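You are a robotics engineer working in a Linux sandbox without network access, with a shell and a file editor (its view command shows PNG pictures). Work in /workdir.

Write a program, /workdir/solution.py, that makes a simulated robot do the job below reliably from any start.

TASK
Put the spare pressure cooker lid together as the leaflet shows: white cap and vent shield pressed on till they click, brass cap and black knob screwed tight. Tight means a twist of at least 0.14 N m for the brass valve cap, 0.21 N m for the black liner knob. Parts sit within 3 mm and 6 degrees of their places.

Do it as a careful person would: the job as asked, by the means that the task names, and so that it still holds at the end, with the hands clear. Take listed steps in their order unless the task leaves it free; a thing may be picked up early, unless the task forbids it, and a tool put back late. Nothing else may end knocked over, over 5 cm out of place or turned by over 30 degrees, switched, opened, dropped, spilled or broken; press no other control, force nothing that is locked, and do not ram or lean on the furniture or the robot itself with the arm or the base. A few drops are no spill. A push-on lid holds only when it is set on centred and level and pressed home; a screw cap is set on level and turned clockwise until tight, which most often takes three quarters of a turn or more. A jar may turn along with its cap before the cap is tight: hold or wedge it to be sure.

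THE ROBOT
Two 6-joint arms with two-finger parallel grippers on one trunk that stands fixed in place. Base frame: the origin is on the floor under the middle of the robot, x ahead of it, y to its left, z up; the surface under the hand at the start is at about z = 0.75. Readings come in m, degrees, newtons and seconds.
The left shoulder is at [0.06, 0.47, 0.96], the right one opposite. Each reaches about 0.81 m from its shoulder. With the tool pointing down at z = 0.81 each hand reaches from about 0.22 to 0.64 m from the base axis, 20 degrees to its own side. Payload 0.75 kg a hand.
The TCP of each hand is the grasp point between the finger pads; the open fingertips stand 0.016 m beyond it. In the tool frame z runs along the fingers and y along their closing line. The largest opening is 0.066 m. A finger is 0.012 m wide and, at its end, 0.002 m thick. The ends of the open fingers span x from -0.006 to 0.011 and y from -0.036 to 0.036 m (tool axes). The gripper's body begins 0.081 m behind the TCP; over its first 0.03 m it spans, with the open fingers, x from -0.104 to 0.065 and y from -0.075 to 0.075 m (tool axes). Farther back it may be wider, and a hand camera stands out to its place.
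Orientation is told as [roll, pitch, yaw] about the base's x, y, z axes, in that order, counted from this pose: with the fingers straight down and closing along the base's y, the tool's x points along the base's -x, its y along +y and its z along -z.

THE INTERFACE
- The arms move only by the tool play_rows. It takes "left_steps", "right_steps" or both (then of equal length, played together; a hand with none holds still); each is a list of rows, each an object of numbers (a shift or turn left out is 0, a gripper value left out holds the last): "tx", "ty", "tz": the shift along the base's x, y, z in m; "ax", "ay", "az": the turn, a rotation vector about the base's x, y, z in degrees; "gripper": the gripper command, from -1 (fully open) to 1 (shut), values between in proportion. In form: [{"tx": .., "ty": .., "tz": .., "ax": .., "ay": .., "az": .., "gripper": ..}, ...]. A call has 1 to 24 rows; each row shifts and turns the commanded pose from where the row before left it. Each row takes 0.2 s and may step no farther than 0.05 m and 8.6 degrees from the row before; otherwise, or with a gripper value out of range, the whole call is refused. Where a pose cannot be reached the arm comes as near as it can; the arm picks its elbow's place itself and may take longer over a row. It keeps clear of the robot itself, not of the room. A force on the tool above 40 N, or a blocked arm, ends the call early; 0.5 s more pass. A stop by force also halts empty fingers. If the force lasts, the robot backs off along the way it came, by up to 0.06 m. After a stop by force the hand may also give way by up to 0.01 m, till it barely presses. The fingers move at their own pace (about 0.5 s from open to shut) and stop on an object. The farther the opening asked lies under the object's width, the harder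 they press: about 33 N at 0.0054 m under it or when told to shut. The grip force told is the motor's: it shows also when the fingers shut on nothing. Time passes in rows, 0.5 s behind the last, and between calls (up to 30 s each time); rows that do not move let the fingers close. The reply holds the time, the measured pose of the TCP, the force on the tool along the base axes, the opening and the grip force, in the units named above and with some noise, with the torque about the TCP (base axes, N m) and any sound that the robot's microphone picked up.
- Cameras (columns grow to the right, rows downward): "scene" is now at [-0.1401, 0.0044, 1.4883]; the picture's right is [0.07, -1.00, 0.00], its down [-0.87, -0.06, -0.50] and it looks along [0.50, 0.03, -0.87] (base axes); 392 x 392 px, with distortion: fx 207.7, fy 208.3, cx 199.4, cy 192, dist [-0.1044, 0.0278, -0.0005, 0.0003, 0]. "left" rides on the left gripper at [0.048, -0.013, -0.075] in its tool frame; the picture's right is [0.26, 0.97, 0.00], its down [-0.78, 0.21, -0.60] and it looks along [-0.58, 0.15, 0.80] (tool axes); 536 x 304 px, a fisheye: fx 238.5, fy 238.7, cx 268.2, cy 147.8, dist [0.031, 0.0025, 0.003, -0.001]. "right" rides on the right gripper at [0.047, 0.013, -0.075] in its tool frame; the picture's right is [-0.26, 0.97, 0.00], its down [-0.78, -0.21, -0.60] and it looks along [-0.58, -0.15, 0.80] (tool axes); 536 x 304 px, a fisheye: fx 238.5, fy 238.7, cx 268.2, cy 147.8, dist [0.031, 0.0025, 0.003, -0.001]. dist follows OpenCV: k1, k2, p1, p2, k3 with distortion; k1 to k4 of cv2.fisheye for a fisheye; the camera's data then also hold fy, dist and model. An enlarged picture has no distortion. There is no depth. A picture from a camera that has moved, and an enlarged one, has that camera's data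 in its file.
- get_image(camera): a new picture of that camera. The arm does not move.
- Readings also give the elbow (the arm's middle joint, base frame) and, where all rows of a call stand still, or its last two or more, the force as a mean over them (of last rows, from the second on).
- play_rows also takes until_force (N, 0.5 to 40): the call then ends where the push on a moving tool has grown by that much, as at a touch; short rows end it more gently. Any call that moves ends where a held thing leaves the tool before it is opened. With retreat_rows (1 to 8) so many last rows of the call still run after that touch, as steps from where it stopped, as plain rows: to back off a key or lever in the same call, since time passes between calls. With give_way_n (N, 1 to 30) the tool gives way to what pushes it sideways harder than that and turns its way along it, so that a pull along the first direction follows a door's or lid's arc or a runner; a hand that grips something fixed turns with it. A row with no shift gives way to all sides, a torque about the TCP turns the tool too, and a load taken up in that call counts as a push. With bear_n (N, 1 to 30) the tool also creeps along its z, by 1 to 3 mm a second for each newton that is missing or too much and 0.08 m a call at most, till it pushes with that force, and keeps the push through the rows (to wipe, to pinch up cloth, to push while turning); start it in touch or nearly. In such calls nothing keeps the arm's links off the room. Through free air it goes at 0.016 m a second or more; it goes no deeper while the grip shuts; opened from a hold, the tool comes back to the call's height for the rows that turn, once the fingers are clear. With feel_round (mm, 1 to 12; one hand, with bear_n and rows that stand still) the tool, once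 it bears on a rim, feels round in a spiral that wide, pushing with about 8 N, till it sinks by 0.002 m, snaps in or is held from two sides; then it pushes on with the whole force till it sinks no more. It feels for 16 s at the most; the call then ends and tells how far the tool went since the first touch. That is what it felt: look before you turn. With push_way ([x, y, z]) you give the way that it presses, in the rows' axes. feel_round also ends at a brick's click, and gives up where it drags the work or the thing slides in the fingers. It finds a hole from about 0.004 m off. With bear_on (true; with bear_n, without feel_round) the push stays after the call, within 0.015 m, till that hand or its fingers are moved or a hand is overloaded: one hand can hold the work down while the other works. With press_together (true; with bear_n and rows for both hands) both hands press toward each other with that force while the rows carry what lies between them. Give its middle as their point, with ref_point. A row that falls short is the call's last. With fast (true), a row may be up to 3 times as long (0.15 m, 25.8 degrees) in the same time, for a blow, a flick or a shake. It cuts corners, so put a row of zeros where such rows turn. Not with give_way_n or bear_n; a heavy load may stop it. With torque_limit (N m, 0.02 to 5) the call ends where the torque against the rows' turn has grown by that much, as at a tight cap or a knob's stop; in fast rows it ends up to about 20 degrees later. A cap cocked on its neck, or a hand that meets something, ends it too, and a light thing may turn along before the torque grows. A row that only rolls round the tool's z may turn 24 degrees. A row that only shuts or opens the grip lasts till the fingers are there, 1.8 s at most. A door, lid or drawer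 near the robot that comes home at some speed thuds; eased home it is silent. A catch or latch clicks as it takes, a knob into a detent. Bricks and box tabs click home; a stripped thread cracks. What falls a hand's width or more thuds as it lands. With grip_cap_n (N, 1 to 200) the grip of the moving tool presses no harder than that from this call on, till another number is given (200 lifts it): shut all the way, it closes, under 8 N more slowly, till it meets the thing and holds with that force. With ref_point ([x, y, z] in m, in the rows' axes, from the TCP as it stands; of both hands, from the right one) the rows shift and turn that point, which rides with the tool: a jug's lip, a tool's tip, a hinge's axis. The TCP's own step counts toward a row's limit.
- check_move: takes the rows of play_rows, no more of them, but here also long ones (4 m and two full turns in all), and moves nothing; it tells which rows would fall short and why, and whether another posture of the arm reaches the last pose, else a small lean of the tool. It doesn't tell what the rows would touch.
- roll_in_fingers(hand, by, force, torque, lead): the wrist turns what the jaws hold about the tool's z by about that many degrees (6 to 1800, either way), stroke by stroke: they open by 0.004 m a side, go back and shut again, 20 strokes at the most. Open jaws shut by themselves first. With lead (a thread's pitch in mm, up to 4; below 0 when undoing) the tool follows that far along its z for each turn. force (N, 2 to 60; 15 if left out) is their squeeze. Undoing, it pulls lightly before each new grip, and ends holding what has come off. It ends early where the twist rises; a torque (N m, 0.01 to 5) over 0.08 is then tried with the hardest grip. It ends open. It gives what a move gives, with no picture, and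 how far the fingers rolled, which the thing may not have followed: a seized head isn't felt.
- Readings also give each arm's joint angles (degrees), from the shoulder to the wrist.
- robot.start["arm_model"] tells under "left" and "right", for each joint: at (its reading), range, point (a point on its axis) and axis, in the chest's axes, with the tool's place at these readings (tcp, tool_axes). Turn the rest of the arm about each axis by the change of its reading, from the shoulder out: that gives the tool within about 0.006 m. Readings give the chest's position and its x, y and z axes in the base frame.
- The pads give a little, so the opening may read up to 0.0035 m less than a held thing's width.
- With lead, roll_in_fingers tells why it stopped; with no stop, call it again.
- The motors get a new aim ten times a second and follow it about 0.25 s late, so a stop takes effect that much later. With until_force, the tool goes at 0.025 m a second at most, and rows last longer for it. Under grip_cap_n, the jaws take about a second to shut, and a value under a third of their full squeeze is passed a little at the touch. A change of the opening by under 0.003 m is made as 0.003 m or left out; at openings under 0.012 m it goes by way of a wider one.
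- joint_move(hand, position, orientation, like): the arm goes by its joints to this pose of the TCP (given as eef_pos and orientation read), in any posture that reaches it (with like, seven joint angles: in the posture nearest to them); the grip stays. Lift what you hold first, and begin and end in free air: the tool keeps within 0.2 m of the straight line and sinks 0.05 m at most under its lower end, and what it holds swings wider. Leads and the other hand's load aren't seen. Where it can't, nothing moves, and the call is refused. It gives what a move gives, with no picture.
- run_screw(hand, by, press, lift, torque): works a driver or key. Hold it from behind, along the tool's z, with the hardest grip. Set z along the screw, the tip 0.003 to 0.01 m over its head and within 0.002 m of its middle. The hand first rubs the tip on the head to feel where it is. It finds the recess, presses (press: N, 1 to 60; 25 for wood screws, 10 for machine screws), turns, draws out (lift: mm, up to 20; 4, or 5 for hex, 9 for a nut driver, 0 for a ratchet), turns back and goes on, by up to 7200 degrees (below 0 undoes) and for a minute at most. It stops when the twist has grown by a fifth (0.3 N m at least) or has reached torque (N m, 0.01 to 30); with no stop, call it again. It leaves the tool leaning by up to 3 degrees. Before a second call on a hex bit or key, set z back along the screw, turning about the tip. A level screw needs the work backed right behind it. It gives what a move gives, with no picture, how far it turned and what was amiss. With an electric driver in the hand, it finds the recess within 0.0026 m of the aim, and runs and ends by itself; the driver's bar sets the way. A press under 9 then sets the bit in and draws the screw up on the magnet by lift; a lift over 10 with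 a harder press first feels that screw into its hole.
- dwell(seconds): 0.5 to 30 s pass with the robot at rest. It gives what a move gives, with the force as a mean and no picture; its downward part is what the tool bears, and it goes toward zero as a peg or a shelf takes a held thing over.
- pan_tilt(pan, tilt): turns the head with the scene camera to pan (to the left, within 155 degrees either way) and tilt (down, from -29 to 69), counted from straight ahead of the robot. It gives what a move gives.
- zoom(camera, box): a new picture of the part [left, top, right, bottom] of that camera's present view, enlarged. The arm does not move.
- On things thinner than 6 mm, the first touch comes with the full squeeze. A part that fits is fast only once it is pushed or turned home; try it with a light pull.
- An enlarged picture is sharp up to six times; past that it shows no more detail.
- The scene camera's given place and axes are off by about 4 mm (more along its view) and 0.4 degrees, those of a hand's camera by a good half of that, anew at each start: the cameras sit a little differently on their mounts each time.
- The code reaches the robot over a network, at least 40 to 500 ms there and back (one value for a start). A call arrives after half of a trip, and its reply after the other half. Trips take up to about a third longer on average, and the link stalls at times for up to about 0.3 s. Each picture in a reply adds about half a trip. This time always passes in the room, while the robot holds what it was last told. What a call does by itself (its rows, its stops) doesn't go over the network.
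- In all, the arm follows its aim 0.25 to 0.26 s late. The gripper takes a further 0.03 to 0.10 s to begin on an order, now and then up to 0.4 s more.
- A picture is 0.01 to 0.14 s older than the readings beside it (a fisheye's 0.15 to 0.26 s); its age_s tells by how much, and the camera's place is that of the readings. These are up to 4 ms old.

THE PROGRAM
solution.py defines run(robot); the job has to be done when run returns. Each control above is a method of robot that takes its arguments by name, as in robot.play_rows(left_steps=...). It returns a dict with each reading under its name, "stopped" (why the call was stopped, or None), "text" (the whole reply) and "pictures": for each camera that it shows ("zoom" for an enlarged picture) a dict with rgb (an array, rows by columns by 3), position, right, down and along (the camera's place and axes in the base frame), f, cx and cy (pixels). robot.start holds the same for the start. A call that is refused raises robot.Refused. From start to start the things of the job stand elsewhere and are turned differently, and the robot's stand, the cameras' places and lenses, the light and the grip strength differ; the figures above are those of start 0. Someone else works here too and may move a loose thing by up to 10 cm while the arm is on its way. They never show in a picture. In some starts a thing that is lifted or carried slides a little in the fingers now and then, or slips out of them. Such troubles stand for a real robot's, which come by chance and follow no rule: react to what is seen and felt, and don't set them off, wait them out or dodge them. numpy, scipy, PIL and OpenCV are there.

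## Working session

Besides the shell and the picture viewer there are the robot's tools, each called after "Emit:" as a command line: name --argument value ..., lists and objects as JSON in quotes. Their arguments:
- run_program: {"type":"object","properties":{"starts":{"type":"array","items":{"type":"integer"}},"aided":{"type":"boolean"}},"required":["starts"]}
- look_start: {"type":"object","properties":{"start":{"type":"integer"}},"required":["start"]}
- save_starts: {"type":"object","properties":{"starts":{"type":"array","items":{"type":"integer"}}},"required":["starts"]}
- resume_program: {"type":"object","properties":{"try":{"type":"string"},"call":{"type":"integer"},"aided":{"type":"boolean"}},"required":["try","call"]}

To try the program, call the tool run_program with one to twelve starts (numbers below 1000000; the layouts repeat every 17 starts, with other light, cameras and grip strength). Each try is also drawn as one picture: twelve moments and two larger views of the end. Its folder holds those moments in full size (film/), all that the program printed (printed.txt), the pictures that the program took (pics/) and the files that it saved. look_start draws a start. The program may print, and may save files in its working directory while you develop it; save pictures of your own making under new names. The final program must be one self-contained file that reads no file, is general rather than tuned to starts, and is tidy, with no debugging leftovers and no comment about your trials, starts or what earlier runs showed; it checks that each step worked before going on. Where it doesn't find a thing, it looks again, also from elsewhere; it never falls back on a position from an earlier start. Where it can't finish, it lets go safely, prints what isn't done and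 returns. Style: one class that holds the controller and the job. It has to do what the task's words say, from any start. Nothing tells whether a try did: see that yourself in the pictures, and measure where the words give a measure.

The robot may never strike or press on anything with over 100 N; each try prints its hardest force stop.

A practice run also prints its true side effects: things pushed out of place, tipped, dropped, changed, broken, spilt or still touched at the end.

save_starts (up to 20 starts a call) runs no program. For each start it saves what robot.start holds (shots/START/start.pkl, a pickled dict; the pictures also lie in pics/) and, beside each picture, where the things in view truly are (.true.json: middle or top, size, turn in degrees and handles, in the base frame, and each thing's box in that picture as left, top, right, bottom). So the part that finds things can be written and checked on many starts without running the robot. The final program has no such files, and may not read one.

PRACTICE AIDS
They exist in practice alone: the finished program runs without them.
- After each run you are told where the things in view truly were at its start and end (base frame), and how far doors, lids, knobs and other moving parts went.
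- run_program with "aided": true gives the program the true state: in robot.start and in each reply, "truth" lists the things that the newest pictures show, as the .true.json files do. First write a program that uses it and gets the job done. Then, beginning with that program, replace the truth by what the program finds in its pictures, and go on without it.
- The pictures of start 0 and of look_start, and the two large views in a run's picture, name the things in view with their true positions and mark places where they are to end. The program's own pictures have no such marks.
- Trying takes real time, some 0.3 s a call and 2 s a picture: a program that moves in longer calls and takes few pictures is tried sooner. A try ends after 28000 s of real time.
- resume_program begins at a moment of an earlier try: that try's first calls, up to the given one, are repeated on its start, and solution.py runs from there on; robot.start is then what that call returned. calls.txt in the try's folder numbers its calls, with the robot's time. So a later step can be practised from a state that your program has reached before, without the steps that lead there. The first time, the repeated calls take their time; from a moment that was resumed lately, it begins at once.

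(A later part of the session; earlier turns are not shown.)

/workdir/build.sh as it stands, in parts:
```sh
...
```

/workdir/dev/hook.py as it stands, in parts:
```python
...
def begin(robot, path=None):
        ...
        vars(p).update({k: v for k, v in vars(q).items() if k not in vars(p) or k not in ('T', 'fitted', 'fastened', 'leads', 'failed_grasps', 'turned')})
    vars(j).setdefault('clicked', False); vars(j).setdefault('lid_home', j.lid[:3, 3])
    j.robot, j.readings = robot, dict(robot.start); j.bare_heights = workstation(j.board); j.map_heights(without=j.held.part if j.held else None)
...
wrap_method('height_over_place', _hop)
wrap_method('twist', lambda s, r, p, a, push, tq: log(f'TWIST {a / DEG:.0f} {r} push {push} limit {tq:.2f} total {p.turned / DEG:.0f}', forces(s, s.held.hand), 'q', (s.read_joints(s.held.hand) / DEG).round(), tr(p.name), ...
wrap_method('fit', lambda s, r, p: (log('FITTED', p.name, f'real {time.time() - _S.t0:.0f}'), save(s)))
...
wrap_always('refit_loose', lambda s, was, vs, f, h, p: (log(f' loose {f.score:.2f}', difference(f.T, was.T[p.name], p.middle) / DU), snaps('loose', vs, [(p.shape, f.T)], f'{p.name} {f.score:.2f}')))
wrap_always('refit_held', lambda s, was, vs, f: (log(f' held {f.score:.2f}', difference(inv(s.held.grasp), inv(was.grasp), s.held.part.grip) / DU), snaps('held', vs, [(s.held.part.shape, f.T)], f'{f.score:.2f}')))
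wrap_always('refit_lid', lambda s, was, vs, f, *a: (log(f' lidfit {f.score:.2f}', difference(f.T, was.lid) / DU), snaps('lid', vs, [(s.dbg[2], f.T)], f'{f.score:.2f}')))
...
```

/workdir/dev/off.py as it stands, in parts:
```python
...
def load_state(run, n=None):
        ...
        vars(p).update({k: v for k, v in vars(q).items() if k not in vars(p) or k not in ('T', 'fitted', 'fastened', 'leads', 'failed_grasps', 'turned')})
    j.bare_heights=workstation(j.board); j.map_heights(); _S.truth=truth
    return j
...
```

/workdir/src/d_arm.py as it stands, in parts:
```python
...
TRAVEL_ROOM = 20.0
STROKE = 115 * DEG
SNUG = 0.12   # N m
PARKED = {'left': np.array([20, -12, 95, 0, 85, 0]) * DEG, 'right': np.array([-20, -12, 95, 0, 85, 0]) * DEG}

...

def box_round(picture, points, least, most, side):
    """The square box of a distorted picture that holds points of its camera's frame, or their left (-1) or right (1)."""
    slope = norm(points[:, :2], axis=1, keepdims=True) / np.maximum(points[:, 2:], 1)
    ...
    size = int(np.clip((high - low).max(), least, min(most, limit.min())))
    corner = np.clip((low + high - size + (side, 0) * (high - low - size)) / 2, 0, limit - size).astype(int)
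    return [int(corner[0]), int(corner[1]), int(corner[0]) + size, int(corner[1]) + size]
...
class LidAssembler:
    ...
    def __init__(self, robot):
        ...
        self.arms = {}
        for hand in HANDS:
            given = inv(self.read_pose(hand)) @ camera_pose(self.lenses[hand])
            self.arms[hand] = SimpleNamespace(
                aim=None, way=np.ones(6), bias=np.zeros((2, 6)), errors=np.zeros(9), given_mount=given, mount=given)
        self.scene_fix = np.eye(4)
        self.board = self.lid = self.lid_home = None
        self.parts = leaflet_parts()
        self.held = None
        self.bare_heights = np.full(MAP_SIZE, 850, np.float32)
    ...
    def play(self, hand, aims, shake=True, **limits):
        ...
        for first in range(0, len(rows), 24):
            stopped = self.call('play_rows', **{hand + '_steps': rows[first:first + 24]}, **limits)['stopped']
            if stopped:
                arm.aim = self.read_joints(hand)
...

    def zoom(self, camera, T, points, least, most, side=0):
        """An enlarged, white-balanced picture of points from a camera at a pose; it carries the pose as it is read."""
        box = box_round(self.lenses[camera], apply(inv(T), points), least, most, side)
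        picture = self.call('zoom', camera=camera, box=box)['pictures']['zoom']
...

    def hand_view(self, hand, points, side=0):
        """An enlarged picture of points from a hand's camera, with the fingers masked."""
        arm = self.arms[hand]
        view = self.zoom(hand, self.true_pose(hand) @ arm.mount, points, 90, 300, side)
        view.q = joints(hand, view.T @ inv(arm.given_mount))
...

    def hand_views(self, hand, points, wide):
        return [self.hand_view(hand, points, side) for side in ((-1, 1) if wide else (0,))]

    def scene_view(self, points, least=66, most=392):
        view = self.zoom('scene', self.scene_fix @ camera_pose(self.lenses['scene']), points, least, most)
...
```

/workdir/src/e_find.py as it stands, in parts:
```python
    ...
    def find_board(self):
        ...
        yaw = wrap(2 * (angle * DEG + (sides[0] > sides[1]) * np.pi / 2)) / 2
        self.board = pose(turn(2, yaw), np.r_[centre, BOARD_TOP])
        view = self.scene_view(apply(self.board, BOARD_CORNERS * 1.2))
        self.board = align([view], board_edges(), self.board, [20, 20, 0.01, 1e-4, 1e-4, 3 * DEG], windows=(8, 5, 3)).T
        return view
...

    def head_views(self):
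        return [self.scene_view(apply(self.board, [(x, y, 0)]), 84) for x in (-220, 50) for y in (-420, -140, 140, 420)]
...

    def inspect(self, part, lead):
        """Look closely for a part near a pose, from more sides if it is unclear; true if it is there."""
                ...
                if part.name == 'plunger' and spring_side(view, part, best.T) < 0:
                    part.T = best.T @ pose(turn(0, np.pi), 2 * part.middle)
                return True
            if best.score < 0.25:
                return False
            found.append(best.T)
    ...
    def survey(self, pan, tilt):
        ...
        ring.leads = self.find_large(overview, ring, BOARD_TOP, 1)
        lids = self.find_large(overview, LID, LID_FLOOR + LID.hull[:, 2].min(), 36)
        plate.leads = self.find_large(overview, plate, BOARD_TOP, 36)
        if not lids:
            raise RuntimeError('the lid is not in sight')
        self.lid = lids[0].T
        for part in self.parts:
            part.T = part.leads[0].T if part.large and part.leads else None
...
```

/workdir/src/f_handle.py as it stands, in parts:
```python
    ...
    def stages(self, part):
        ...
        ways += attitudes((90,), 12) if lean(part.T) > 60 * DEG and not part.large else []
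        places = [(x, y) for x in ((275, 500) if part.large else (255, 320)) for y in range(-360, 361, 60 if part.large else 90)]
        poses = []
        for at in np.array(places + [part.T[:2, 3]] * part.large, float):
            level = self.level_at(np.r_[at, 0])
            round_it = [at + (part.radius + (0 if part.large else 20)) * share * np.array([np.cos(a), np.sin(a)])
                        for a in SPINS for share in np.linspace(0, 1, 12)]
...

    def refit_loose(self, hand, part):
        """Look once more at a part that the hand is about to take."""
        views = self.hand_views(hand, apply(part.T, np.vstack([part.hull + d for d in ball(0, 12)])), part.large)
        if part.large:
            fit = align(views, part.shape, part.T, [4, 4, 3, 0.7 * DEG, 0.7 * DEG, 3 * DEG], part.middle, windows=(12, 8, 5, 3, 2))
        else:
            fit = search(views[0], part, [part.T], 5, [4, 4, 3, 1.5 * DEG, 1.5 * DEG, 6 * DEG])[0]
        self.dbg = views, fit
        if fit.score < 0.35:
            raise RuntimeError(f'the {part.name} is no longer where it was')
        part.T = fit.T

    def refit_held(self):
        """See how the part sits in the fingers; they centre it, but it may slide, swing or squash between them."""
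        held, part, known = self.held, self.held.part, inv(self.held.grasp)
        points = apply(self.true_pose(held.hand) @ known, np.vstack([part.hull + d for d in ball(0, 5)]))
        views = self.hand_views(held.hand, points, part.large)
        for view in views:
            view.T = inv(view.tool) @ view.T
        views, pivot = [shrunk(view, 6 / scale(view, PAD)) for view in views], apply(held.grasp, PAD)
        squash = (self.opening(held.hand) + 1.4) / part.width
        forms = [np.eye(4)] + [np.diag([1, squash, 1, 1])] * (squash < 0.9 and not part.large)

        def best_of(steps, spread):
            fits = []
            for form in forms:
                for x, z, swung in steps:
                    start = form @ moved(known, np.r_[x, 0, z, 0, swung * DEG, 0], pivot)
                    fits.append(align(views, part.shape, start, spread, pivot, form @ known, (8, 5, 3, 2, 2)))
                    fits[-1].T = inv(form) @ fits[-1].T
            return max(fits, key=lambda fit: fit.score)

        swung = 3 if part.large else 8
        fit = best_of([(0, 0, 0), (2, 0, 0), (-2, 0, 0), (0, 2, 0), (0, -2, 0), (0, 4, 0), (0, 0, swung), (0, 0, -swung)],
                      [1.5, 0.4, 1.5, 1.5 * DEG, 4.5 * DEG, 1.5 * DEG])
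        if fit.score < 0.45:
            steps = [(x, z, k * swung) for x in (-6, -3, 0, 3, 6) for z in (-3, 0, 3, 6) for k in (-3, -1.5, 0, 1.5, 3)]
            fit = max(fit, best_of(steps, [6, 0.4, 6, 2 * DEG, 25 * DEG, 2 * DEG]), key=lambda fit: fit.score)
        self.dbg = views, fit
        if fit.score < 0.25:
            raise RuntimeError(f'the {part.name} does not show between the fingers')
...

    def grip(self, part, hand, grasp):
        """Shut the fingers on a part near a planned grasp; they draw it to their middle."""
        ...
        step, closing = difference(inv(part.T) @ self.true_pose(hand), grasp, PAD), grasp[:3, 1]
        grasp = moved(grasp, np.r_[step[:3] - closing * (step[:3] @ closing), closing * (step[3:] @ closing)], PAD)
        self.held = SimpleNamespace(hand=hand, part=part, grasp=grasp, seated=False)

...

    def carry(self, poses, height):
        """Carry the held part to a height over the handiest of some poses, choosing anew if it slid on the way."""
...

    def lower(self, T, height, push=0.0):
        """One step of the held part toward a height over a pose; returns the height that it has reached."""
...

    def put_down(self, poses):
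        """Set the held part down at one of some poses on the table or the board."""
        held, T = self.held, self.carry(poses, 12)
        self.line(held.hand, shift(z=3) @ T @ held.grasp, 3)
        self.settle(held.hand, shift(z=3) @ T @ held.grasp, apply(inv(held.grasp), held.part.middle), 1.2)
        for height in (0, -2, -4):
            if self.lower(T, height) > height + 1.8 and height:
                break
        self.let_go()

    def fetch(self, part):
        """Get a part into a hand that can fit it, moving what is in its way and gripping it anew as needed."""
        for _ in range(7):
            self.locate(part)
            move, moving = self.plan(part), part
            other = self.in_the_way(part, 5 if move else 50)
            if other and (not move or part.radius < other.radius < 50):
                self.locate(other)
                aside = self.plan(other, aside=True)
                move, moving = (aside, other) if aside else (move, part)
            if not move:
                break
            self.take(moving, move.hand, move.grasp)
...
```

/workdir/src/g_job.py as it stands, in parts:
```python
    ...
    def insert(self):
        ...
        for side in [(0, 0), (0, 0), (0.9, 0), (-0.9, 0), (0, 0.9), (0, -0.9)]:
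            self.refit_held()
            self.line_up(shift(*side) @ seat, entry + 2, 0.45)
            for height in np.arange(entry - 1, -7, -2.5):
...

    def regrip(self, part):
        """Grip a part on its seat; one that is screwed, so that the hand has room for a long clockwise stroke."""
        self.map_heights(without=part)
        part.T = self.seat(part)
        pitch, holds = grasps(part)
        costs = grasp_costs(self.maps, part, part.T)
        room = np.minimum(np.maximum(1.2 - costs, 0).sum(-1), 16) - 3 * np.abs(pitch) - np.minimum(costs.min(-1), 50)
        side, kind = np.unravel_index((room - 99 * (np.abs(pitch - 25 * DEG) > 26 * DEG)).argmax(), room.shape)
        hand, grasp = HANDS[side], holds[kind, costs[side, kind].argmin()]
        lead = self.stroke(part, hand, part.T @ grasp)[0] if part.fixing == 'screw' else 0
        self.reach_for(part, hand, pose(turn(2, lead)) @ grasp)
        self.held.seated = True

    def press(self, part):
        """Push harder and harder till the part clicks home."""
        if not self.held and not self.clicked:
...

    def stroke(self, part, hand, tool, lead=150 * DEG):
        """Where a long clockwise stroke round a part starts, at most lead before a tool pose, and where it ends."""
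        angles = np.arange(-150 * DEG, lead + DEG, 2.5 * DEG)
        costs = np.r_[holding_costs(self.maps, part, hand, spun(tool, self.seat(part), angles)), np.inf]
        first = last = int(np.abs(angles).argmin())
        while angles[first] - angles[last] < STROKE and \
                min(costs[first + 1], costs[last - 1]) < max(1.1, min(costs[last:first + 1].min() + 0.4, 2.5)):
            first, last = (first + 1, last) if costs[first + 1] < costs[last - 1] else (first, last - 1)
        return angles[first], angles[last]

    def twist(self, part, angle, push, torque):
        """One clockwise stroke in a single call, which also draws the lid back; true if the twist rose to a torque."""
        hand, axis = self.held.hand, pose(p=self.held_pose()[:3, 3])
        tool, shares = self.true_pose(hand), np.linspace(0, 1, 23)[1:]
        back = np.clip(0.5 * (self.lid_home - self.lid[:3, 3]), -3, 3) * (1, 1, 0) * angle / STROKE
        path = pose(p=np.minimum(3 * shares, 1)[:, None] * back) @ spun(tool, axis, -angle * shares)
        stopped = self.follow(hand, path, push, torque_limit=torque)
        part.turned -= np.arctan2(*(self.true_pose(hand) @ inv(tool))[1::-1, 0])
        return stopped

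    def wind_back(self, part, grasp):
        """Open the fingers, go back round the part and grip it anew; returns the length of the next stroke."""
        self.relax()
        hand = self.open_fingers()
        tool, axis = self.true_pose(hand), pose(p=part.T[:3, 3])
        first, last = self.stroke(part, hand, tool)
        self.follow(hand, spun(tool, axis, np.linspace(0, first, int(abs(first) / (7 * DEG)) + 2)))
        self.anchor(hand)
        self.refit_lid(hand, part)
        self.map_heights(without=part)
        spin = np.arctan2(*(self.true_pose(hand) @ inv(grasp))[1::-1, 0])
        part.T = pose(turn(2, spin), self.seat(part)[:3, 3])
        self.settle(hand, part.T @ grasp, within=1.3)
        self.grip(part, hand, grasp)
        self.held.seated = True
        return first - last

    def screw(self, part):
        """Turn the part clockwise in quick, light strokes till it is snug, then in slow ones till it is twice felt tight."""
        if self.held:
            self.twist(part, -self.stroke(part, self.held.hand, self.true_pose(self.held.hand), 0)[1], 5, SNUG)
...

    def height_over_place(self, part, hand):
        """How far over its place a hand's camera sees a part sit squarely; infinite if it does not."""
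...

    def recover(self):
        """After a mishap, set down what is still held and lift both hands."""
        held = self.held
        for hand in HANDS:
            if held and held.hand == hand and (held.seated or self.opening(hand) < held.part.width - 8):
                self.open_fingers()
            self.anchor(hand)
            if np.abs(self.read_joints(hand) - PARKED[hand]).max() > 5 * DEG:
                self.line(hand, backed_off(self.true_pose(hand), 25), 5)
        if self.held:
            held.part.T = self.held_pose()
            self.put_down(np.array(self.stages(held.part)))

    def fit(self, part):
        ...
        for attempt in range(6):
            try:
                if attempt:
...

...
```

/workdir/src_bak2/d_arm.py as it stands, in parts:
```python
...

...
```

View /workdir/tmp/m.jpg

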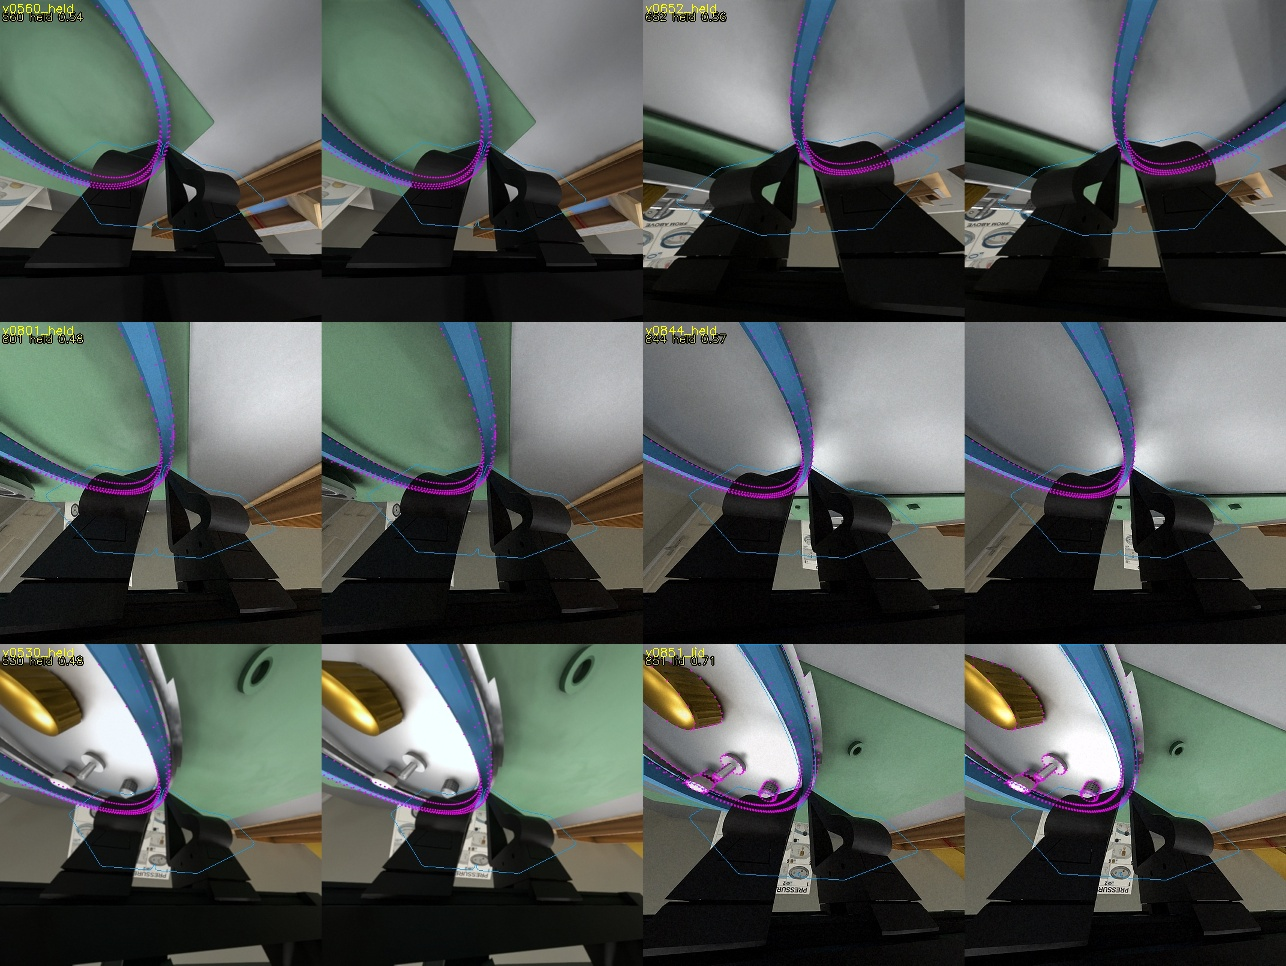

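```bash
cd /workdir && for r in 031_start21 031_start2 031_start7; do echo $r; grep TWIST runs/$r/log.txt | sed 's/.*TWIST//; s/push//; s/limit//; s/total//' | python3 -c "
import sys,re
out=[]
for l in sys.stdin:
    w=l.split(); m=re.search(r'M \[([^\]]*)\]',l).group(1).split()
    out.append(f'{w[0]}{w[1][0]}{\"s\" if float(w[3])>0.2 else \"\"}:{float(m[2]):.2f}')
print(' '.join(out))"; done
```

```text
031_start21
65F:0.13 118F:0.13 117F:0.09 117F:0.10 117F:0.14 117F:0.18 117F:0.10 117F:-0.03 117F:0.16 117T:-0.16 35Fs:0.11 117T:-0.28 35Fs:0.12 117T:-0.19 35Fs:0.16 117T:-0.25 35Fs:0.14 117T:-0.24 35Fs:0.06 117T:-0.19 35Fs:0.12 117T:-0.17 35Fs:0.08 117T:-0.25 35Fs:0.20 117T:-0.27 35Fs:0.17 117T:-0.22 35Fs:0.14 117T:-0.23 35Fs:0.10 117T:-0.20 35Fs:0.14 117T:-0.23 35Fs:0.18 117T:-0.21 35Fs:0.10 117T:-0.25 35Fs:0.16 117T:-0.22 35Fs:0.16 117T:-0.18 35Fs:0.11 117T:-0.20 35Fs:0.09 117T:-0.25 118T:-0.24 35Ts:0.02 35Ts:-0.04 100F:0.16 118F:0.10 117F:0.13 117F:0.12 117F:0.12 117F:0.15 117F:0.12 117F:0.08 117F:0.18 117F:0.07 117F:0.11 117F:0.14 117F:0.13 0F:-0.11 0F:-0.14 117F:0.15 0F:-0.08 117F:0.09 117F:0.10 0F:-0.01 117F:0.12 0F:0.01 117F:0.11 0F:-0.09 117T:-0.15 35Fs:0.42 35Fs:0.53
031_start2
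8F:0.26 118F:0.14 117F:-0.08 117F:0.10 117F:0.13 117F:0.14 117F:0.10 117F:0.10 117F:0.10 117T:-0.24 35Fs:0.16 117T:-0.24 35Fs:0.52 35Fs:0.40 13T:-0.20 100F:0.13 97F:0.16 97F:0.13 97F:0.11 97F:0.10 97F:0.12 100F:0.13 100F:0.13 100F:0.11 0F:-0.05 102F:0.15 102F:0.15 0F:-0.01 0F:-0.02 105F:0.08 105F:0.12 105F:0.15 107F:0.12 0F:0.02 105F:0.06 105F:0.14 0T:0.07 0Fs:-0.07 107F:-0.05 0F:-0.01 107F:0.08 0F:-0.01 0F:0.15 0F:0.13 0F:0.12 117F:0.13 0F:-0.04 0F:0.04 0F:0.10 0F:0.09 0F:0.03 0F:-0.08 0F:0.10 0F:0.05 0F:-0.03 0F:0.05 0F:0.02 0F:0.16 0F:0.08 0F:-0.04 118T:-0.28 35Fs:0.44 35Fs:0.40
031_start7
90F:0.13 118F:0.03 117F:0.10 117F:0.01 117F:-0.02 117F:0.04 117F:0.06 117F:0.01 117F:0.03 117T:-0.18 35Ts:-0.02 35Ts:-0.05
```

```bash
cd /workdir && cp -r src src_bak4 && python3 - <<'EOF'
import re
def sub(path, old, new, count=1):
    s=open(path).read(); assert old in s, (path, old[:60]); open(path,'w').write(s.replace(old,new,count))
def between(path, a, b, new):
    s=open(path).read(); i=s.index(a); k=s.index(b,i) if b else len(s); open(path,'w').write(s[:i]+new+s[k:])
D='src/d_arm.py'; E='src/e_find.py'; F='src/f_handle.py'; G='src/g_job.py'
# one picture for wide things
sub(D,'def box_round(picture, points, least, most, side):\n    """The square box of a distorted picture that holds points of its camera\'s frame, or their left (-1) or right (1)."""',
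      'def box_round(picture, points, least, most):\n    """The square box of a distorted picture that holds points of its camera\'s frame."""')
sub(D,'(low + high - size + (side, 0) * (high - low - size)) / 2','(low + high - size) / 2')
sub(D,'least, most, side=0):','least, most):'); sub(D,'points), least, most, side)','points), least, most)')
sub(D,'def hand_view(self, hand, points, side=0):','def hand_view(self, hand, points):'); sub(D,'points, 90, 300, side)','points, 90, 300)')
between(D,'    def hand_views(','    def scene_view(','')
sub(D,"""            stopped = self.call('play_rows', **{hand + '_steps': rows[first:first + 24]}, **limits)['stopped']
""","""            reply = self.call('play_rows', **{hand + '_steps': rows[first:first + 24]}, **limits)
            stopped = reply['stopped'] or "robot's body" in reply['text'] and "it would meet the robot's body"
""")
sub(D,"        self.board = self.lid = self.lid_home = None\n","        self.board = self.lid = self.lid_home = None\n        self.lid_lost = False\n")

# finding
sub(E,'''    def head_views(self):''','''    def find_lid(self, overview):
        lid = SimpleNamespace(**{**vars(LID), 'shape': self.lid_shape()})
        fits = self.find_large(overview, lid, LID_FLOOR + LID.hull[:, 2].min(), 36)
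        if not fits:
            raise RuntimeError('the lid is not in sight')
        self.lid, self.lid_lost = fits[0].T, False

    def overview(self):
        """A picture of the whole board, with the hands out of the way."""
        for hand in HANDS:
            self.park(hand)
        return self.scene_view(apply(self.board, BOARD_CORNERS * 1.2))

    def head_views(self):''')
sub(E,'''        lids = self.find_large(overview, LID, LID_FLOOR + LID.hull[:, 2].min(), 36)
        plate.leads = self.find_large(overview, plate, BOARD_TOP, 36)
        if not lids:
            raise RuntimeError('the lid is not in sight')
        self.lid = lids[0].T
''','''        self.find_lid(overview)
        plate.leads = self.find_large(overview, plate, BOARD_TOP, 36)
''')
sub(E,'''            for hand in HANDS:
                self.park(hand)
            if part.large:
                overview = self.scene_view(apply(self.board, BOARD_CORNERS * 1.2))
''','''            overview = self.overview()
            if part.large:
''')
sub(E,'''        self.board = pose(turn(2, yaw), np.r_[centre, BOARD_TOP])
        view = self.scene_view(apply(self.board, BOARD_CORNERS * 1.2))
''','''        self.board = pose(turn(2, yaw), np.r_[centre, BOARD_TOP])
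        view = self.overview()
''')
sub(E,'''    def inspect(self, part, lead):''','''    def refit_board(self, view, part):
        """Shift the board to where a close picture of a small part shows its edge."""
        hide(view, apply(part.T, part.hull), 4)
        pixels = np.argwhere(view.hidden[::6, ::6] == 0)[:, ::-1] * 6
        pixels = pixels[norm(on_level(view, pixels, BOARD_TOP) - part.T[:3, 3], axis=1) < 55]
        green = colours(view.rgb[pixels[:, 1], pixels[:, 0]])['green']
        local = np.array([apply(inv(self.board), on_level(view, pixels, z))[:, :2] for z in (TABLE, BOARD_TOP)])
        step = min(((x, y) for x in range(-12, 13) for y in range(-12, 13)), key=lambda step: 4 * norm(step) + (
            (np.abs(local - step) < BOARD_HALF[:2]).all(2).any(0) != green).sum())
        if any(step):
            self.board = self.board @ shift(*step)
            self.bare_heights = workstation(self.board)

    def inspect(self, part, lead):''')
sub(E,'''                    part.T = best.T @ pose(turn(0, np.pi), 2 * part.middle)
''','''                    part.T = best.T @ pose(turn(0, np.pi), 2 * part.middle)
                if not part.large:
                    self.refit_board(view, part)
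''')

# handling
sub(F,'''        places = [(x, y) for x in ((275, 500) if part.large else (255, 320)) for y in range(-360, 361, 60 if part.large else 90)]
''','''        rows, apart = ((292, 320, 470, 510), 45) if part.large else ((270, 330), 90)
        places = [(x, y) for x in rows for y in range(-360, 361, apart)]
''')
sub(F,'(part.radius + (0 if part.large else 20))','(part.radius + (3 if part.large else 20))')
between(F,'    def refit_loose(','    def grip(','''    def refit_loose(self, hand, part):
        """Look once more at a part that the hand is about to take."""
        view = self.hand_view(hand, apply(part.T, np.vstack([part.hull + d for d in ball(0, 12)])))
        if part.large:
            spread = [4, 4, 3, 0.7 * DEG, 0.7 * DEG, 3 * DEG]
            fit = align([view], part.shape, part.T, spread, part.middle, windows=(12, 8, 5, 3, 2))
        else:
            fit = search(view, part, [part.T], 5, [4, 4, 3, 1.5 * DEG, 1.5 * DEG, 6 * DEG])[0]
        self.dbg = [view], fit
        if fit.score < 0.35:
            raise RuntimeError(f'the {part.name} is no longer where it was')
        part.T = fit.T

    def refit_held(self):
        """See how the part sits in the fingers, where it may slide, swing or squash; false if it does not show."""
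        held, part, known = self.held, self.held.part, inv(self.held.grasp)
        view = self.hand_view(held.hand, apply(self.held_pose(), np.vstack([part.hull + d for d in ball(0, 5)])))
        view.T = inv(view.tool) @ view.T
        view, pivot = shrunk(view, 6 / scale(view, PAD)), apply(held.grasp, PAD)
        squash = (self.opening(held.hand) + 1.4) / part.width
        forms = [np.eye(4)] + [np.diag([1, squash, 1, 1])] * (squash < 0.9 and not part.large)

        def best_of(steps, spread):
            fits = []
            for form in forms:
                for x, z, swung in steps:
                    start = form @ moved(known, np.r_[x, 0, z, 0, swung * DEG, 0], pivot)
                    fits.append(align([view], part.shape, start, spread, pivot, form @ known, (8, 5, 3, 2, 2)))
                    fits[-1].T = inv(form) @ fits[-1].T
            return max(fits, key=lambda fit: fit.score)

        swung = 5 if part.large else 8
        fit = best_of([(0, 0, 0), (2, 0, 0), (-2, 0, 0), (0, 2, 0), (0, -2, 0), (0, 4, 0), (0, 0, swung), (0, 0, -swung)],
                      [1.5, 0.4, 1.5, 1.5 * DEG, 4.5 * DEG, 1.5 * DEG])
        if fit.score < 0.45:
            steps = [(x, z, k * swung) for x in (-6, -3, 0, 3, 6) for z in (-3, 0, 3, 6) for k in (-3, -1.5, 0, 1.5, 3)]
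            fit = max(fit, best_of(steps, [6, 0.4, 6, 2 * DEG, 25 * DEG, 2 * DEG]), key=lambda fit: fit.score)
        self.dbg = [view], fit
        if fit.score > 0.25:
            held.grasp = inv(pose(Rotation.from_matrix(fit.T[:3, :3]).as_matrix(), fit.T[:3, 3]))
        return fit.score > 0.25

    def check_held(self):
        if not self.refit_held():
            raise RuntimeError(f'the {self.held.part.name} does not show between the fingers')

    def refit_lid(self, hand, bearing=None):
        """Look at the lid, past what the hand holds and a part that it bears but that is not yet fitted."""
        shape, spread = self.lid_shape(), [8, 8, 4, 1 * DEG, 1 * DEG, 5 * DEG]
        view = self.hand_view(hand, apply(self.lid, ball(0, 110) * (1, 1, 0.2)))
        if self.held:
            hide_skin(view, apply(view.tool @ inv(self.held.grasp), self.held.part.skin))
        if bearing:
            shape += [SimpleNamespace(**{**vars(b), 'profile': b.profile * (1, 1, 0)})
                      for b in set_at(bearing.shape, bearing.place + bearing.rest / 2 * UP)]
        small = shrunk(view, 1.2 * norm(self.lid[:3, 3] - view.T[:3, 3]) / view.f)
        starts = [self.lid, align([small], shape, self.lid, spread, windows=(8, 5, 3)).T,
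                  slid_level(small, shape, self.lid, (0, 0, 0), 10)[1]]
        fit = max((align([view], shape, T, spread, prior=self.lid, windows=(5, 3, 2, 2)) for T in starts),
                  key=lambda fit: fit.score)
        if fit.score < 0.48:   # it slides and turns easily
            starts = [slid_level(small, shape, self.lid @ pose(turn(2, yaw * DEG)), (0, 0, 0), 40)
                      for yaw in range(-40, 41, 4)]
            for _, T in sorted(starts, key=lambda start: -start[0])[:4]:
                T = align([small], shape, T, spread, windows=(8, 5, 3)).T
                fit = max(fit, align([view], shape, T, spread, windows=(5, 3, 2, 2)), key=lambda fit: fit.score)
        self.dbg = [view], fit, shape
        self.lid_lost = fit.score < 0.35
        if self.lid_lost:
            raise RuntimeError('the lid is not where it was')
        self.lid = fit.T
        return view

''')
sub(F,'''        grasp = moved(grasp, np.r_[step[:3] - closing * (step[:3] @ closing), closing * (step[3:] @ closing)], PAD)
        self.held = SimpleNamespace(hand=hand, part=part, grasp=grasp, seated=False)''',
'''        step = np.r_[step[:3] - closing * (step[:3] @ closing), closing * (step[3:] @ closing)]
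        self.held = SimpleNamespace(hand=hand, part=part, planned=grasp, grasp=moved(grasp, step, PAD), seated=False)''')
sub(F,'''        self.refit_held()
        part.failed_grasps.pop()''','''        self.check_held()
        part.failed_grasps.pop()''')
between(F,'    def carry(','    def lower(','''    def placing_costs(self, poses):
        """The cost of bringing the held part to each of some poses; at a pinch it is let go a little higher."""
        held = self.held
        return np.min([holding_costs(self.maps, held.part, held.hand, shift(z=z) @ poses @ held.grasp) + z / 2
                       for z in (0, 4)], 0)

    def carry(self, poses, height):
        """Carry the held part to a height over the handiest of some poses, choosing anew if it slid on the way."""
        held = self.held
        for _ in range(4):
            grasp, costs = held.grasp, self.placing_costs(poses)
            if not np.isfinite(costs.min()):
                break
            goal = poses[np.argmin(costs)]
            self.go(held.hand, shift(z=height) @ goal @ grasp)
            self.anchor(held.hand)
            self.refit_held()
            slid = difference(inv(held.grasp), inv(grasp), apply(grasp, PAD))
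            if norm(slid[:3]) < 3.5 and norm(slid[3:]) < (3 if held.part.large else 5) * DEG:
                return goal
        raise RuntimeError(f'the {held.part.name} sits badly in the fingers')

''')
between(F,'    def put_down(','    def fetch(','''    def put_down(self, poses):
        """Set the held part down at one of some poses on the table or the board."""
        held, T = self.held, self.carry(poses, 16)
        self.line(held.hand, shift(z=3) @ T @ held.grasp, 3)
        self.settle(held.hand, shift(z=3) @ T @ held.grasp, apply(inv(held.grasp), held.part.middle), 1.2)
        for height in (0, -2, -4):
            if self.lower(T, height) > height + 1.8 and height:
                break
        self.let_go()

    def set_aside(self):
        """Put the held part down on a free place: squarely if the hand can, or else as it is held."""
        part = self.held.part
        part.T = self.held_pose()
        self.map_heights(without=part)
        poses = np.array(self.stages(part))
        if not np.isfinite(self.placing_costs(poses).min()):
            poses = np.array([laid(part, R @ part.T[:3, :3], at, self.level_at(at))
                              for at in np.unique(apply(poses, part.middle).round(), axis=0) for R in turn(2, SPINS[::4])])
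        self.put_down(poses)

''')

# job
sub(G,'''            self.refit_held()
            self.line_up(shift''','''            self.check_held()
            self.line_up(shift''')
between(G,'    def regrip(','    def press(','''    def regrip(self, part):
        """Grip a part on its seat; one that is screwed, so that the hand has room for a long clockwise stroke."""
        self.map_heights(without=part)
        part.T = self.seat(part)
        pitch, holds = grasps(part)
        costs = grasp_costs(self.maps, part, part.T)
        room = np.minimum(np.maximum(1.2 - costs, 0).sum(-1), 16) - 3 * np.abs(pitch) - np.minimum(costs.min(-1), 50)
        side, kind = np.unravel_index((room - 99 * (np.abs(pitch - 25 * DEG) > 26 * DEG)).argmax(), room.shape)
        hand, grasp = HANDS[side], holds[kind, costs[side, kind].argmin()]
        first, last = self.stroke(part, hand, part.T @ grasp) if part.fixing == 'screw' else (0, 0)
        self.reach_for(part, hand, pose(turn(2, first)) @ grasp)
        self.held.seated = True
        return first - last

''')
between(G,'    def stroke(','    def height_over_place(','''    def stroke(self, part, hand, tool, lead=150 * DEG):
        """Where the best clockwise stroke round a part starts, at most lead before a tool pose, and where it ends."""
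        angles = np.arange(lead, -151 * DEG, -2.5 * DEG)
        costs = holding_costs(self.maps, part, hand, spun(tool, self.seat(part), angles))
        stretch = np.cumsum(np.isinf(costs))
        passable = np.isfinite(costs) & (stretch == stretch[np.argmin(np.abs(angles) + 9 * np.isinf(costs))])
        worth = np.cumsum(np.where(passable, np.clip(costs.min() + 0.4, 1.1, 2.5) - costs, -99))
        span = angles[:, None] - angles
        allowed = (span >= 0) & (span < STROKE) & ((lead > 0) | (angles == 0))[:, None]
        first, last = np.unravel_index(np.where(allowed, worth - worth[:, None], -1).argmax(), span.shape)
        return angles[first], angles[last]

    def twist(self, part, angle, push):
        """One quick clockwise stroke, which also draws the lid back if it has strayed; true if the twist rose."""
        hand, axis = self.held.hand, pose(p=self.held_pose()[:3, 3])
        tool, shares = self.true_pose(hand), np.linspace(0, 1, 23)[1:]
        strayed = (self.lid[:3, 3] - self.lid_home) * (1, 1, 0)
        back = -unit(strayed) * np.clip(0.5 * (norm(strayed) - 15), 0, 3) * angle / STROKE
        path = pose(p=np.minimum(3 * shares, 1)[:, None] * back) @ spun(tool, axis, -angle * shares)
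        stopped = self.follow(hand, path, push, torque_limit=SNUG)
        part.turned -= np.arctan2(*(self.true_pose(hand) @ inv(tool))[1::-1, 0])
        return stopped

    def tighten(self, part, angle, push):
        """Turn on in small steps, over which the fingers may slip; true if the twist was felt to pass the part's torque."""
        hand, axis = self.held.hand, pose(p=self.held_pose()[:3, 3])
        tool, felt = self.true_pose(hand), []
        for step in np.arange(5 * DEG, np.clip(angle, 30 * DEG, 52 * DEG), 5 * DEG):
            self.follow(hand, spun(tool, axis, [2.5 * DEG - step, -step]), push)
            felt.append(self.readings[hand + '_moment'][2] - WRIST_FRICTION)
            if felt[-1] > 1.8 * part.torque:
                break
        self.dbg = felt
        return max(felt) > part.torque

    def wind_back(self, part):
        """Open the fingers, go back round the part and grip it anew; returns the length of the next stroke."""
        grasp = self.held.planned
        self.relax()
        hand = self.open_fingers()
        tool, axis = self.true_pose(hand), pose(p=part.T[:3, 3])
        first, last = self.stroke(part, hand, tool)
        if first - last < STROKE / 2:
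            self.line(hand, backed_off(tool, 28), 5)
            self.refit_lid(hand, part)
            return self.regrip(part)
        self.follow(hand, spun(tool, axis, np.linspace(0, first, int(abs(first) / (7 * DEG)) + 2)))
        self.anchor(hand)
        self.refit_lid(hand, part)
        self.map_heights(without=part)
        spin = np.arctan2(*(self.true_pose(hand) @ inv(grasp))[1::-1, 0])
        part.T = pose(turn(2, spin), self.seat(part)[:3, 3])
        self.settle(hand, part.T @ grasp, within=1.3)
        self.grip(part, hand, grasp)
        self.held.seated = True
        return first - last

    def screw(self, part):
        """Turn the part clockwise in quick, light strokes till it is snug, then in slow ones till it is twice felt tight."""
        if self.held:
            self.twist(part, -self.stroke(part, self.held.hand, self.true_pose(self.held.hand), 0)[1], 5)
            self.let_go()
        angle, push, snug, felt_tight = self.regrip(part), 4, False, 0
        for _ in range(45):
            if snug:
                snug = self.tighten(part, angle, push)
                felt_tight += snug
            else:
                snug = self.twist(part, angle, push)
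            if felt_tight == 2:
                part.fastened = True
                return
            lid, angle = self.lid, self.wind_back(part)
            if difference(self.lid, lid)[5] < -10 * DEG:   # the lid turned along, so it is held down harder
                push = min(push + 5, 19)
        raise RuntimeError(f'the {part.name} does not get tight')

''')
sub(D,'STROKE = 115 * DEG\nSNUG = 0.12   # N m\n','STROKE = 118 * DEG\nSNUG, WRIST_FRICTION = 0.12, 0.12   # N m\n')
between(G,'    def recover(','    def leave(','''    def recover(self):
        """After a mishap, lift both hands, set down what is still held and look for the lid if it was lost."""
        held = self.held
        for hand in HANDS:
            if held and held.hand == hand and (held.seated or self.opening(hand) < held.part.width - 8):
                self.open_fingers()
            self.anchor(hand)
            if np.abs(self.read_joints(hand) - PARKED[hand]).max() > 5 * DEG:
                self.line(hand, backed_off(self.true_pose(hand), 25), 5)
        if self.held:
            self.set_aside()
        if self.lid_lost:
            self.find_lid(self.overview())
            self.map_heights()
            self.refit_lid(self.look_at(self.lid[:3, 3], 130))

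    def fit(self, part):
        """Do one step of the leaflet and see that it is done, trying again as needed."""
        for attempt in range(8):
            try:
                if attempt:
                    self.recover()
                near = attempt and part.T is not None and norm(part.T[:3, 3] - self.seat(part)[:3, 3]) < 45
                if not (near and self.sits(part, part.rest if part.fixing else 0)):
                    part.fastened, part.turned = False, 0.0
                    self.fetch(part)
                    self.clicked = False
                    self.insert()
                if part.fixing and not part.fastened:
                    getattr(self, part.fixing)(part)
                if self.held:
                    self.let_go()
                if self.sits(part, 0):
                    part.fitted = True
                    return
                part.fastened &= part.fixing == 'press'
            except Exception as trouble:
                print(f'{part.name}: {trouble}')
        raise RuntimeError(f'the {part.name} could not be fitted')

''')
H='dev/hook.py'
sub(H,"wrap_method('twist', lambda s, r, p, a, push, tq: log(f'TWIST {a / DEG:.0f} {r} push {push} limit {tq:.2f} total","wrap_method('tighten', lambda s, r, p, a, push: log('TIGHTEN', r, np.array(s.dbg), tr('spare cooker lid')))\nwrap_method('refit_board', lambda s, r, v, p: log(' board', desc(s.board)))\nwrap_method('twist', lambda s, r, p, a, push: log(f'TWIST {a / DEG:.0f} {r} push {push} total")
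sub(H,"vars(j).setdefault('clicked', False);","vars(j).setdefault('clicked', False); vars(j).setdefault('lid_lost', False);")
sub(H,"difference(inv(s.held.grasp), inv(was.grasp), s.held.part.grip)","difference(inv(s.held.grasp), inv(was.grasp), apply(was.grasp, PAD))")
EOF
./build.sh dev/hook.py exp/full.py; grep -n "hand_views\|side" src/*.py | grep -v "sides\|aside\|inside" | head -30; grep -h "out of reach" runs/*/log.txt | sed 's/.*(row [0-9]*: //; s/; short.*//' | sort | uniq -c
```

```text
src/a_geo.py:71:    """Fingers pointing down and by tilt toward heading, with the camera on the low side."""
src/b_vis.py:55:                for side in (1, -1) if abs(graze) < 1 else ():
src/b_vis.py:56:                    a = np.arctan2(e[1], e[0]) + side * np.arccos(graze)
src/c_world.py:14:    return [(points + (0, opening / 2, 0)) * (1, side, 1) for side in (1, -1)]
src/c_world.py:42:# The things of the job. The lid's frame lies in the middle of its floor, a part's in the middle of its underside.
src/c_world.py:117:    """Points and tangents along the board's top, and along the foot of its near side."""
src/c_world.py:194:def spring_side(view, plunger, T):
src/c_world.py:227:    """Heights of the table and the board, the leaflet behind it, the tray beside it and the robot's own base."""
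src/c_world.py:243:    """Heights spread sideways by a margin, in the shape of an octagon."""
src/d_arm.py:135:        """The aim that brings the joints to q from the side they come from, pushing with a force in newtons."""
src/d_arm.py:321:        for hand, side in zip(HANDS, (1, -1)):
src/d_arm.py:323:                self.go(hand, pose(tool_axes(-side * 60 * DEG, 0), (260, side * y, 900)))
src/e_find.py:108:        """Bring a hand's camera to see a point that far beyond its pads, from another side than in other views."""
src/e_find.py:123:        side, k = np.unravel_index(np.argmin(costs), (2, len(tools)))
src/e_find.py:124:        self.go(HANDS[side], tools[k])
src/e_find.py:125:        return HANDS[side]
src/e_find.py:165:                if part.name == 'plunger' and spring_side(view, part, best.T) < 0:
src/f_handle.py:47:        side, kind, spin = np.unravel_index(np.argmin(table[0] + table[goal]), brief(costs[0]).shape)
src/f_handle.py:48:        spins = (spin, spin) if part.keyed else (costs[0][side, kind].argmin(), costs[goal][side, kind].argmin())
src/f_handle.py:50:        return SimpleNamespace(hand=HANDS[side], grasp=grasp, last=goal == 1,
src/g_job.py:18:        """Lower the held part into its seat; where it stands on the edge, lift it and try a little to one side."""
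src/g_job.py:25:        for side in [(0, 0), (0, 0), (0.9, 0), (-0.9, 0), (0, 0.9), (0, -0.9)]:
src/g_job.py:27:            self.line_up(shift(*side) @ seat, entry + 2, 0.45)
src/g_job.py:29:                reached = self.lower(self.lid @ shift(*side) @ seat, height)
src/g_job.py:45:        side, kind = np.unravel_index((room - 99 * (np.abs(pitch - 25 * DEG) > 26 * DEG)).argmax(), room.shape)
src/g_job.py:46:        hand, grasp = HANDS[side], holds[kind, costs[side, kind].argmin()]
      4 the arm would meet the robot's body
```

```bash
cd /workdir && cat > tmp/t16.py <<'EOF'
exec(open('/workdir/dev/off.py').read())
import re
for run in ('031_start16','031_start7','031_start21','031_start2'):
    L=open(f'runs/{run}/log.txt').read().splitlines()
    j=load_state(run,90); b0=j.board
    lidt=np.array(_S.truth['spare cooker lid']['centre'])*1000
    print(run,'expected board', (j.lid[:2,3]+(25,0)).round(1), 'have', desc(b0))
    for l in L:
        m=re.match(r'\[(\d+) .*inspect (.*) True',l)
        if not m or int(m.group(1))>90: continue
        n=int(m.group(1)); p=next(q for q in j.parts if q.name==m.group(2))
        if p.large: continue
        d=pic(run,n)
        hand=min(HANDS,key=lambda h: np.abs(joints(h,camera_pose(d)@inv(j.arms[h].given_mount))[[0,3,5]]).sum()+9*(freedom(joints(h,camera_pose(d)@inv(j.arms[h].given_mount)))<0))
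        best=None
        for h in HANDS:
            v=tool_view(j,run,n,h,65.9); sc=rated([v],p,p.T,[1,1,1,.02,.02,.02]).score
            if best is None or sc>best[0]: best=sc,v
        j.board=b0; t=time.time(); j.refit_board(best[1],p)
        loc=apply(inv(b0),p.T[:3,3])
        print('  ',p.name,round(best[0],2),loc[:2].round(),'shift',(inv(b0)@j.board)[:2,3].round(), 'edge x at part', apply(j.board,(-170,loc[1],0))[0].round(1),'exp',round(j.lid[0,3]+25-170,1), round(time.time()-t,2))
        if run=='031_start16' and p.name=='white cap':
            t=time.time(); r=j.plan(p); print('plan',r and (r.hand,r.last), time.time()-t)
EOF
python3 tmp/t16.py
```

```text
031_start16 expected board [570.7 -67.5] have [565.8 -71.3 761.8] lean 0.0 az 51 yaw 0.9Traceback (most recent call last):
  File "/workdir/tmp/t16.py", line 19, in <module>
    j.board=b0; t=time.time(); j.refit_board(best[1],p)
                               ~~~~~~~~~~~~~^^^^^^^^^^^
  File "solution", line 1832, in new
  File "solution", line 1889, in <lambda>
  File "solution", line 1809, in log
AttributeError: 'LidAssembler' object has no attribute 'readings'
```

```bash
cd /workdir && sed -i "s/    j.bare_heights=workstation(j.board); j.map_heights(); _S.truth=truth/    j.readings={'time_s':0}; j.lid_lost=False; j.bare_heights=workstation(j.board); j.map_heights(); _S.truth=truth/" dev/off.py && python3 tmp/t16.py
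```

```text
031_start16 expected board [570.7 -67.5] have [565.8 -71.3 761.8] lean 0.0 az 51 yaw 0.9
   black knob 0.62 [-128. -421.] shift [1. 4.] edge x at part 403.2 exp 400.7 0.33
   brass cap 0.71 [-106. -296.] shift [0. 0.] edge x at part 400.4 exp 400.7 0.17
   vent shield 0.68 [-183. -241.] shift [2. 0.] edge x at part 401.5 exp 400.7 0.26
   plunger 0.65 [-175. -192.] shift [5. 0.] edge x at part 403.8 exp 400.7 0.27
   red float 0.79 [-197.   24.] shift [7. 0.] edge x at part 402.5 exp 400.7 0.38
   white cap 0.79 [-176.   58.] shift [6. 0.] edge x at part 400.9 exp 400.7 0.44
plan ('right', True) 0.42435383796691895
   red float 0.78 [-197.   24.] shift [6. 0.] edge x at part 401.5 exp 400.7 0.39
031_start7 expected board [ 564.8 -166.6] have [ 565.8 -162.9  761.8] lean 0.0 az -60 yaw 0.4
   brass cap 0.75 [-165. -340.] shift [-1. -0.] edge x at part 396.9 exp 394.8 0.3
   black knob 0.65 [-158. -199.] shift [-0.  0.] edge x at part 397.0 exp 394.8 0.15
   white cap 0.7 [-226.   53.] shift [ 1. -0.] edge x at part 396.4 exp 394.8 0.27
   vent shield 0.78 [-211.  -62.] shift [ 1. -0.] edge x at part 397.1 exp 394.8 0.24
   plunger 0.67 [-48. 156.] shift [-0.  0.] edge x at part 394.8 exp 394.8 0.21
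   red float 0.61 [-34. 185.] shift [-0.  0.] edge x at part 394.6 exp 394.8 0.15
   red float 0.06 [-34. 185.] shift [-0.  0.] edge x at part 394.6 exp 394.8 0.17
031_start21 expected board [608.2  81.9] have [611.5  82.3 761.9] lean 0.0 az -36 yaw -0.1
   brass cap 0.69 [-163. -408.] shift [-2.  6.] edge x at part 439.1 exp 438.2 0.23
   vent shield 0.61 [-166. -321.] shift [0. 0.] edge x at part 441.2 exp 438.2 0.17
   plunger 0.66 [-203. -281.] shift [3. 0.] edge x at part 444.2 exp 438.2 0.31
   black knob 0.66 [-202. -175.] shift [0. 0.] edge x at part 441.3 exp 438.2 0.15
   red float 0.79 [-203.  -35.] shift [-2.  0.] edge x at part 439.5 exp 438.2 0.3
   white cap 0.72 [-203.   61.] shift [-4.  0.] edge x at part 437.6 exp 438.2 0.26
   red float 0.78 [-203.  -35.] shift [-3.  0.] edge x at part 438.5 exp 438.2 0.3
031_start2 expected board [568.1  31.1] have [572.7  33.8 761.8] lean 0.0 az -119 yaw -0.2
   black knob 0.54 [-119. -473.] shift [ 0. -1.] edge x at part 400.8 exp 398.1 0.24
   vent shield 0.71 [-184. -398.] shift [ 0. -2.] edge x at part 401.1 exp 398.1 0.32
   plunger 0.78 [-141. -358.] shift [-1.  0.] edge x at part 400.2 exp 398.1 0.28
   brass cap 0.7 [-191. -163.] shift [0. 0.] edge x at part 402.0 exp 398.1 0.14
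   red float 0.77 [-228.  125.] shift [0. 0.] edge x at part 403.2 exp 398.1 0.22
   white cap 0.67 [-213.  226.] shift [-4. -0.] edge x at part 399.6 exp 398.1 0.28
   red float 0.78 [-228.  125.] shift [0. 0.] edge x at part 403.2 exp 398.1 0.21
```

```bash
cd /workdir && cat > tmp/tp.py <<'EOF'
exec(open('/workdir/dev/off.py').read())
for run,n in (('031_start7',485),('031_start21',783),('031_start2',509),('031_start16',120)):
    j=load_state(run,n)
    for p in j.parts[:5]: p.fitted=True
    for p in j.parts[5:]:
        if p.T is None: continue
        for k in range(4):
            t=time.time(); r=j.plan(p)
            if r is None: print(run,p.name,'none'); break
            g=r.grasp
            print(run,p.name,r.hand,r.last,f'pitch {np.arctan2(np.hypot(*g[:2, 2]), -g[2, 2]) / DEG * -np.sign(g[2, 0]):.0f}',p.T[:2,3].round(),'->',r.goal[:2,3].round(),(joints(r.hand,p.T@g)/DEG).round(),(joints(r.hand,r.goal@g)/DEG).round(),round(time.time()-t,1))
            p.T=r.goal
            if r.last: break
        p.fitted=True
EOF
python3 tmp/tp.py
```

```text
031_start7 sealing ring left False pitch 10 [613. 186.] -> [470. 135.] [-29.  45.  73. -10.  57.  66.] [-50.  39.  86.  -1.  45.   3.] 0.3
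031_start7 sealing ring right True pitch 35 [470. 135.] -> [ 539. -165.] [ 57.  62.  47.  26.  44. -47.] [  23.   31.   99.   46.   50. -106.] 0.3
031_start7 liner plate right True pitch 20 [ 631. -388.] -> [ 539. -165.] [  7.  45.  77.   5.  38. -12.] [35. 39. 78. -9. 44. 24.] 0.1
031_start7 black knob right True pitch 20 [ 409. -362.] -> [ 539. -165.] [   7.   27.  112.   24.   51. -130.] [35. 37. 77. -9. 48. 23.] 0.1
031_start21 sealing ring left True pitch 20 [571. 384.] -> [528.  69.] [  4.  43.  80. -17.  42.  45.] [-35.  40.  78.  13.  45. -36.] 0.1
031_start21 liner plate right False pitch 25 [ 631. -223.] -> [320.   0.] [ 27.  52.  64. -16.  42.  35.] [ 69.  42.  86. -32.  40.  76.] 4.6
031_start21 liner plate left True pitch 25 [320.   0.] -> [528.  69.] [-69.  44.  83.  32.  45. -83.] [-45.  48.  62.  19.  51. -48.] 0.1
031_start21 black knob left True pitch 30 [410. -92.] -> [528.  70.] [-61.  58.  57.  15.  36. -26.] [-45.  42.  70.  21.  43. -43.] 0.1
031_start2 sealing ring left True pitch 25 [669. 369.] -> [530.  30.] [-11.  41.  84.  31.  44. -76.] [-41.  42.  75.  21.  45. -50.] 0.1
031_start2 liner plate right True pitch 30 [ 591. -215.] -> [530.  30.] [ 19.  46.  77.  33.  38. -65.] [46. 60. 41.  1. 49. -3.] 3.6
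031_start2 black knob right False pitch 140 [ 452. -439.] -> [ 335. -189.] [-15.  37. 107.  47.  59.  41.] [  23.   37.  112.   62.   59. -144.] 1.1
031_start2 black knob right True pitch 50 [ 335. -189.] -> [530.  30.] [ 64.  43.  93. -34.  73. -37.] [ 55.  52.  61. -52.  35.  71.] 1.0
031_start16 sealing ring left True pitch 35 [606. 298.] -> [546. -67.] [ -28.   38.   96.   47.   50. -113.] [-48.  56.  51.  29.  49. -55.] 0.1
031_start16 liner plate right True pitch 30 [ 687. -383.] -> [546. -67.] [ 12.  52.  65. -22.  38.  43.] [ 35.  48.  64.  23.  44. -46.] 3.2
031_start16 black knob right True pitch 25 [ 444. -494.] -> [546. -67.] [ -9.  26. 112.  11.  44.  75.] [40. 46. 61. -1. 48.  3.] 0.1
```

```bash
cd /workdir && ./build.sh dev/hook.py exp/full.py && wc -l solution.py
```

```text
1921 solution.py
```

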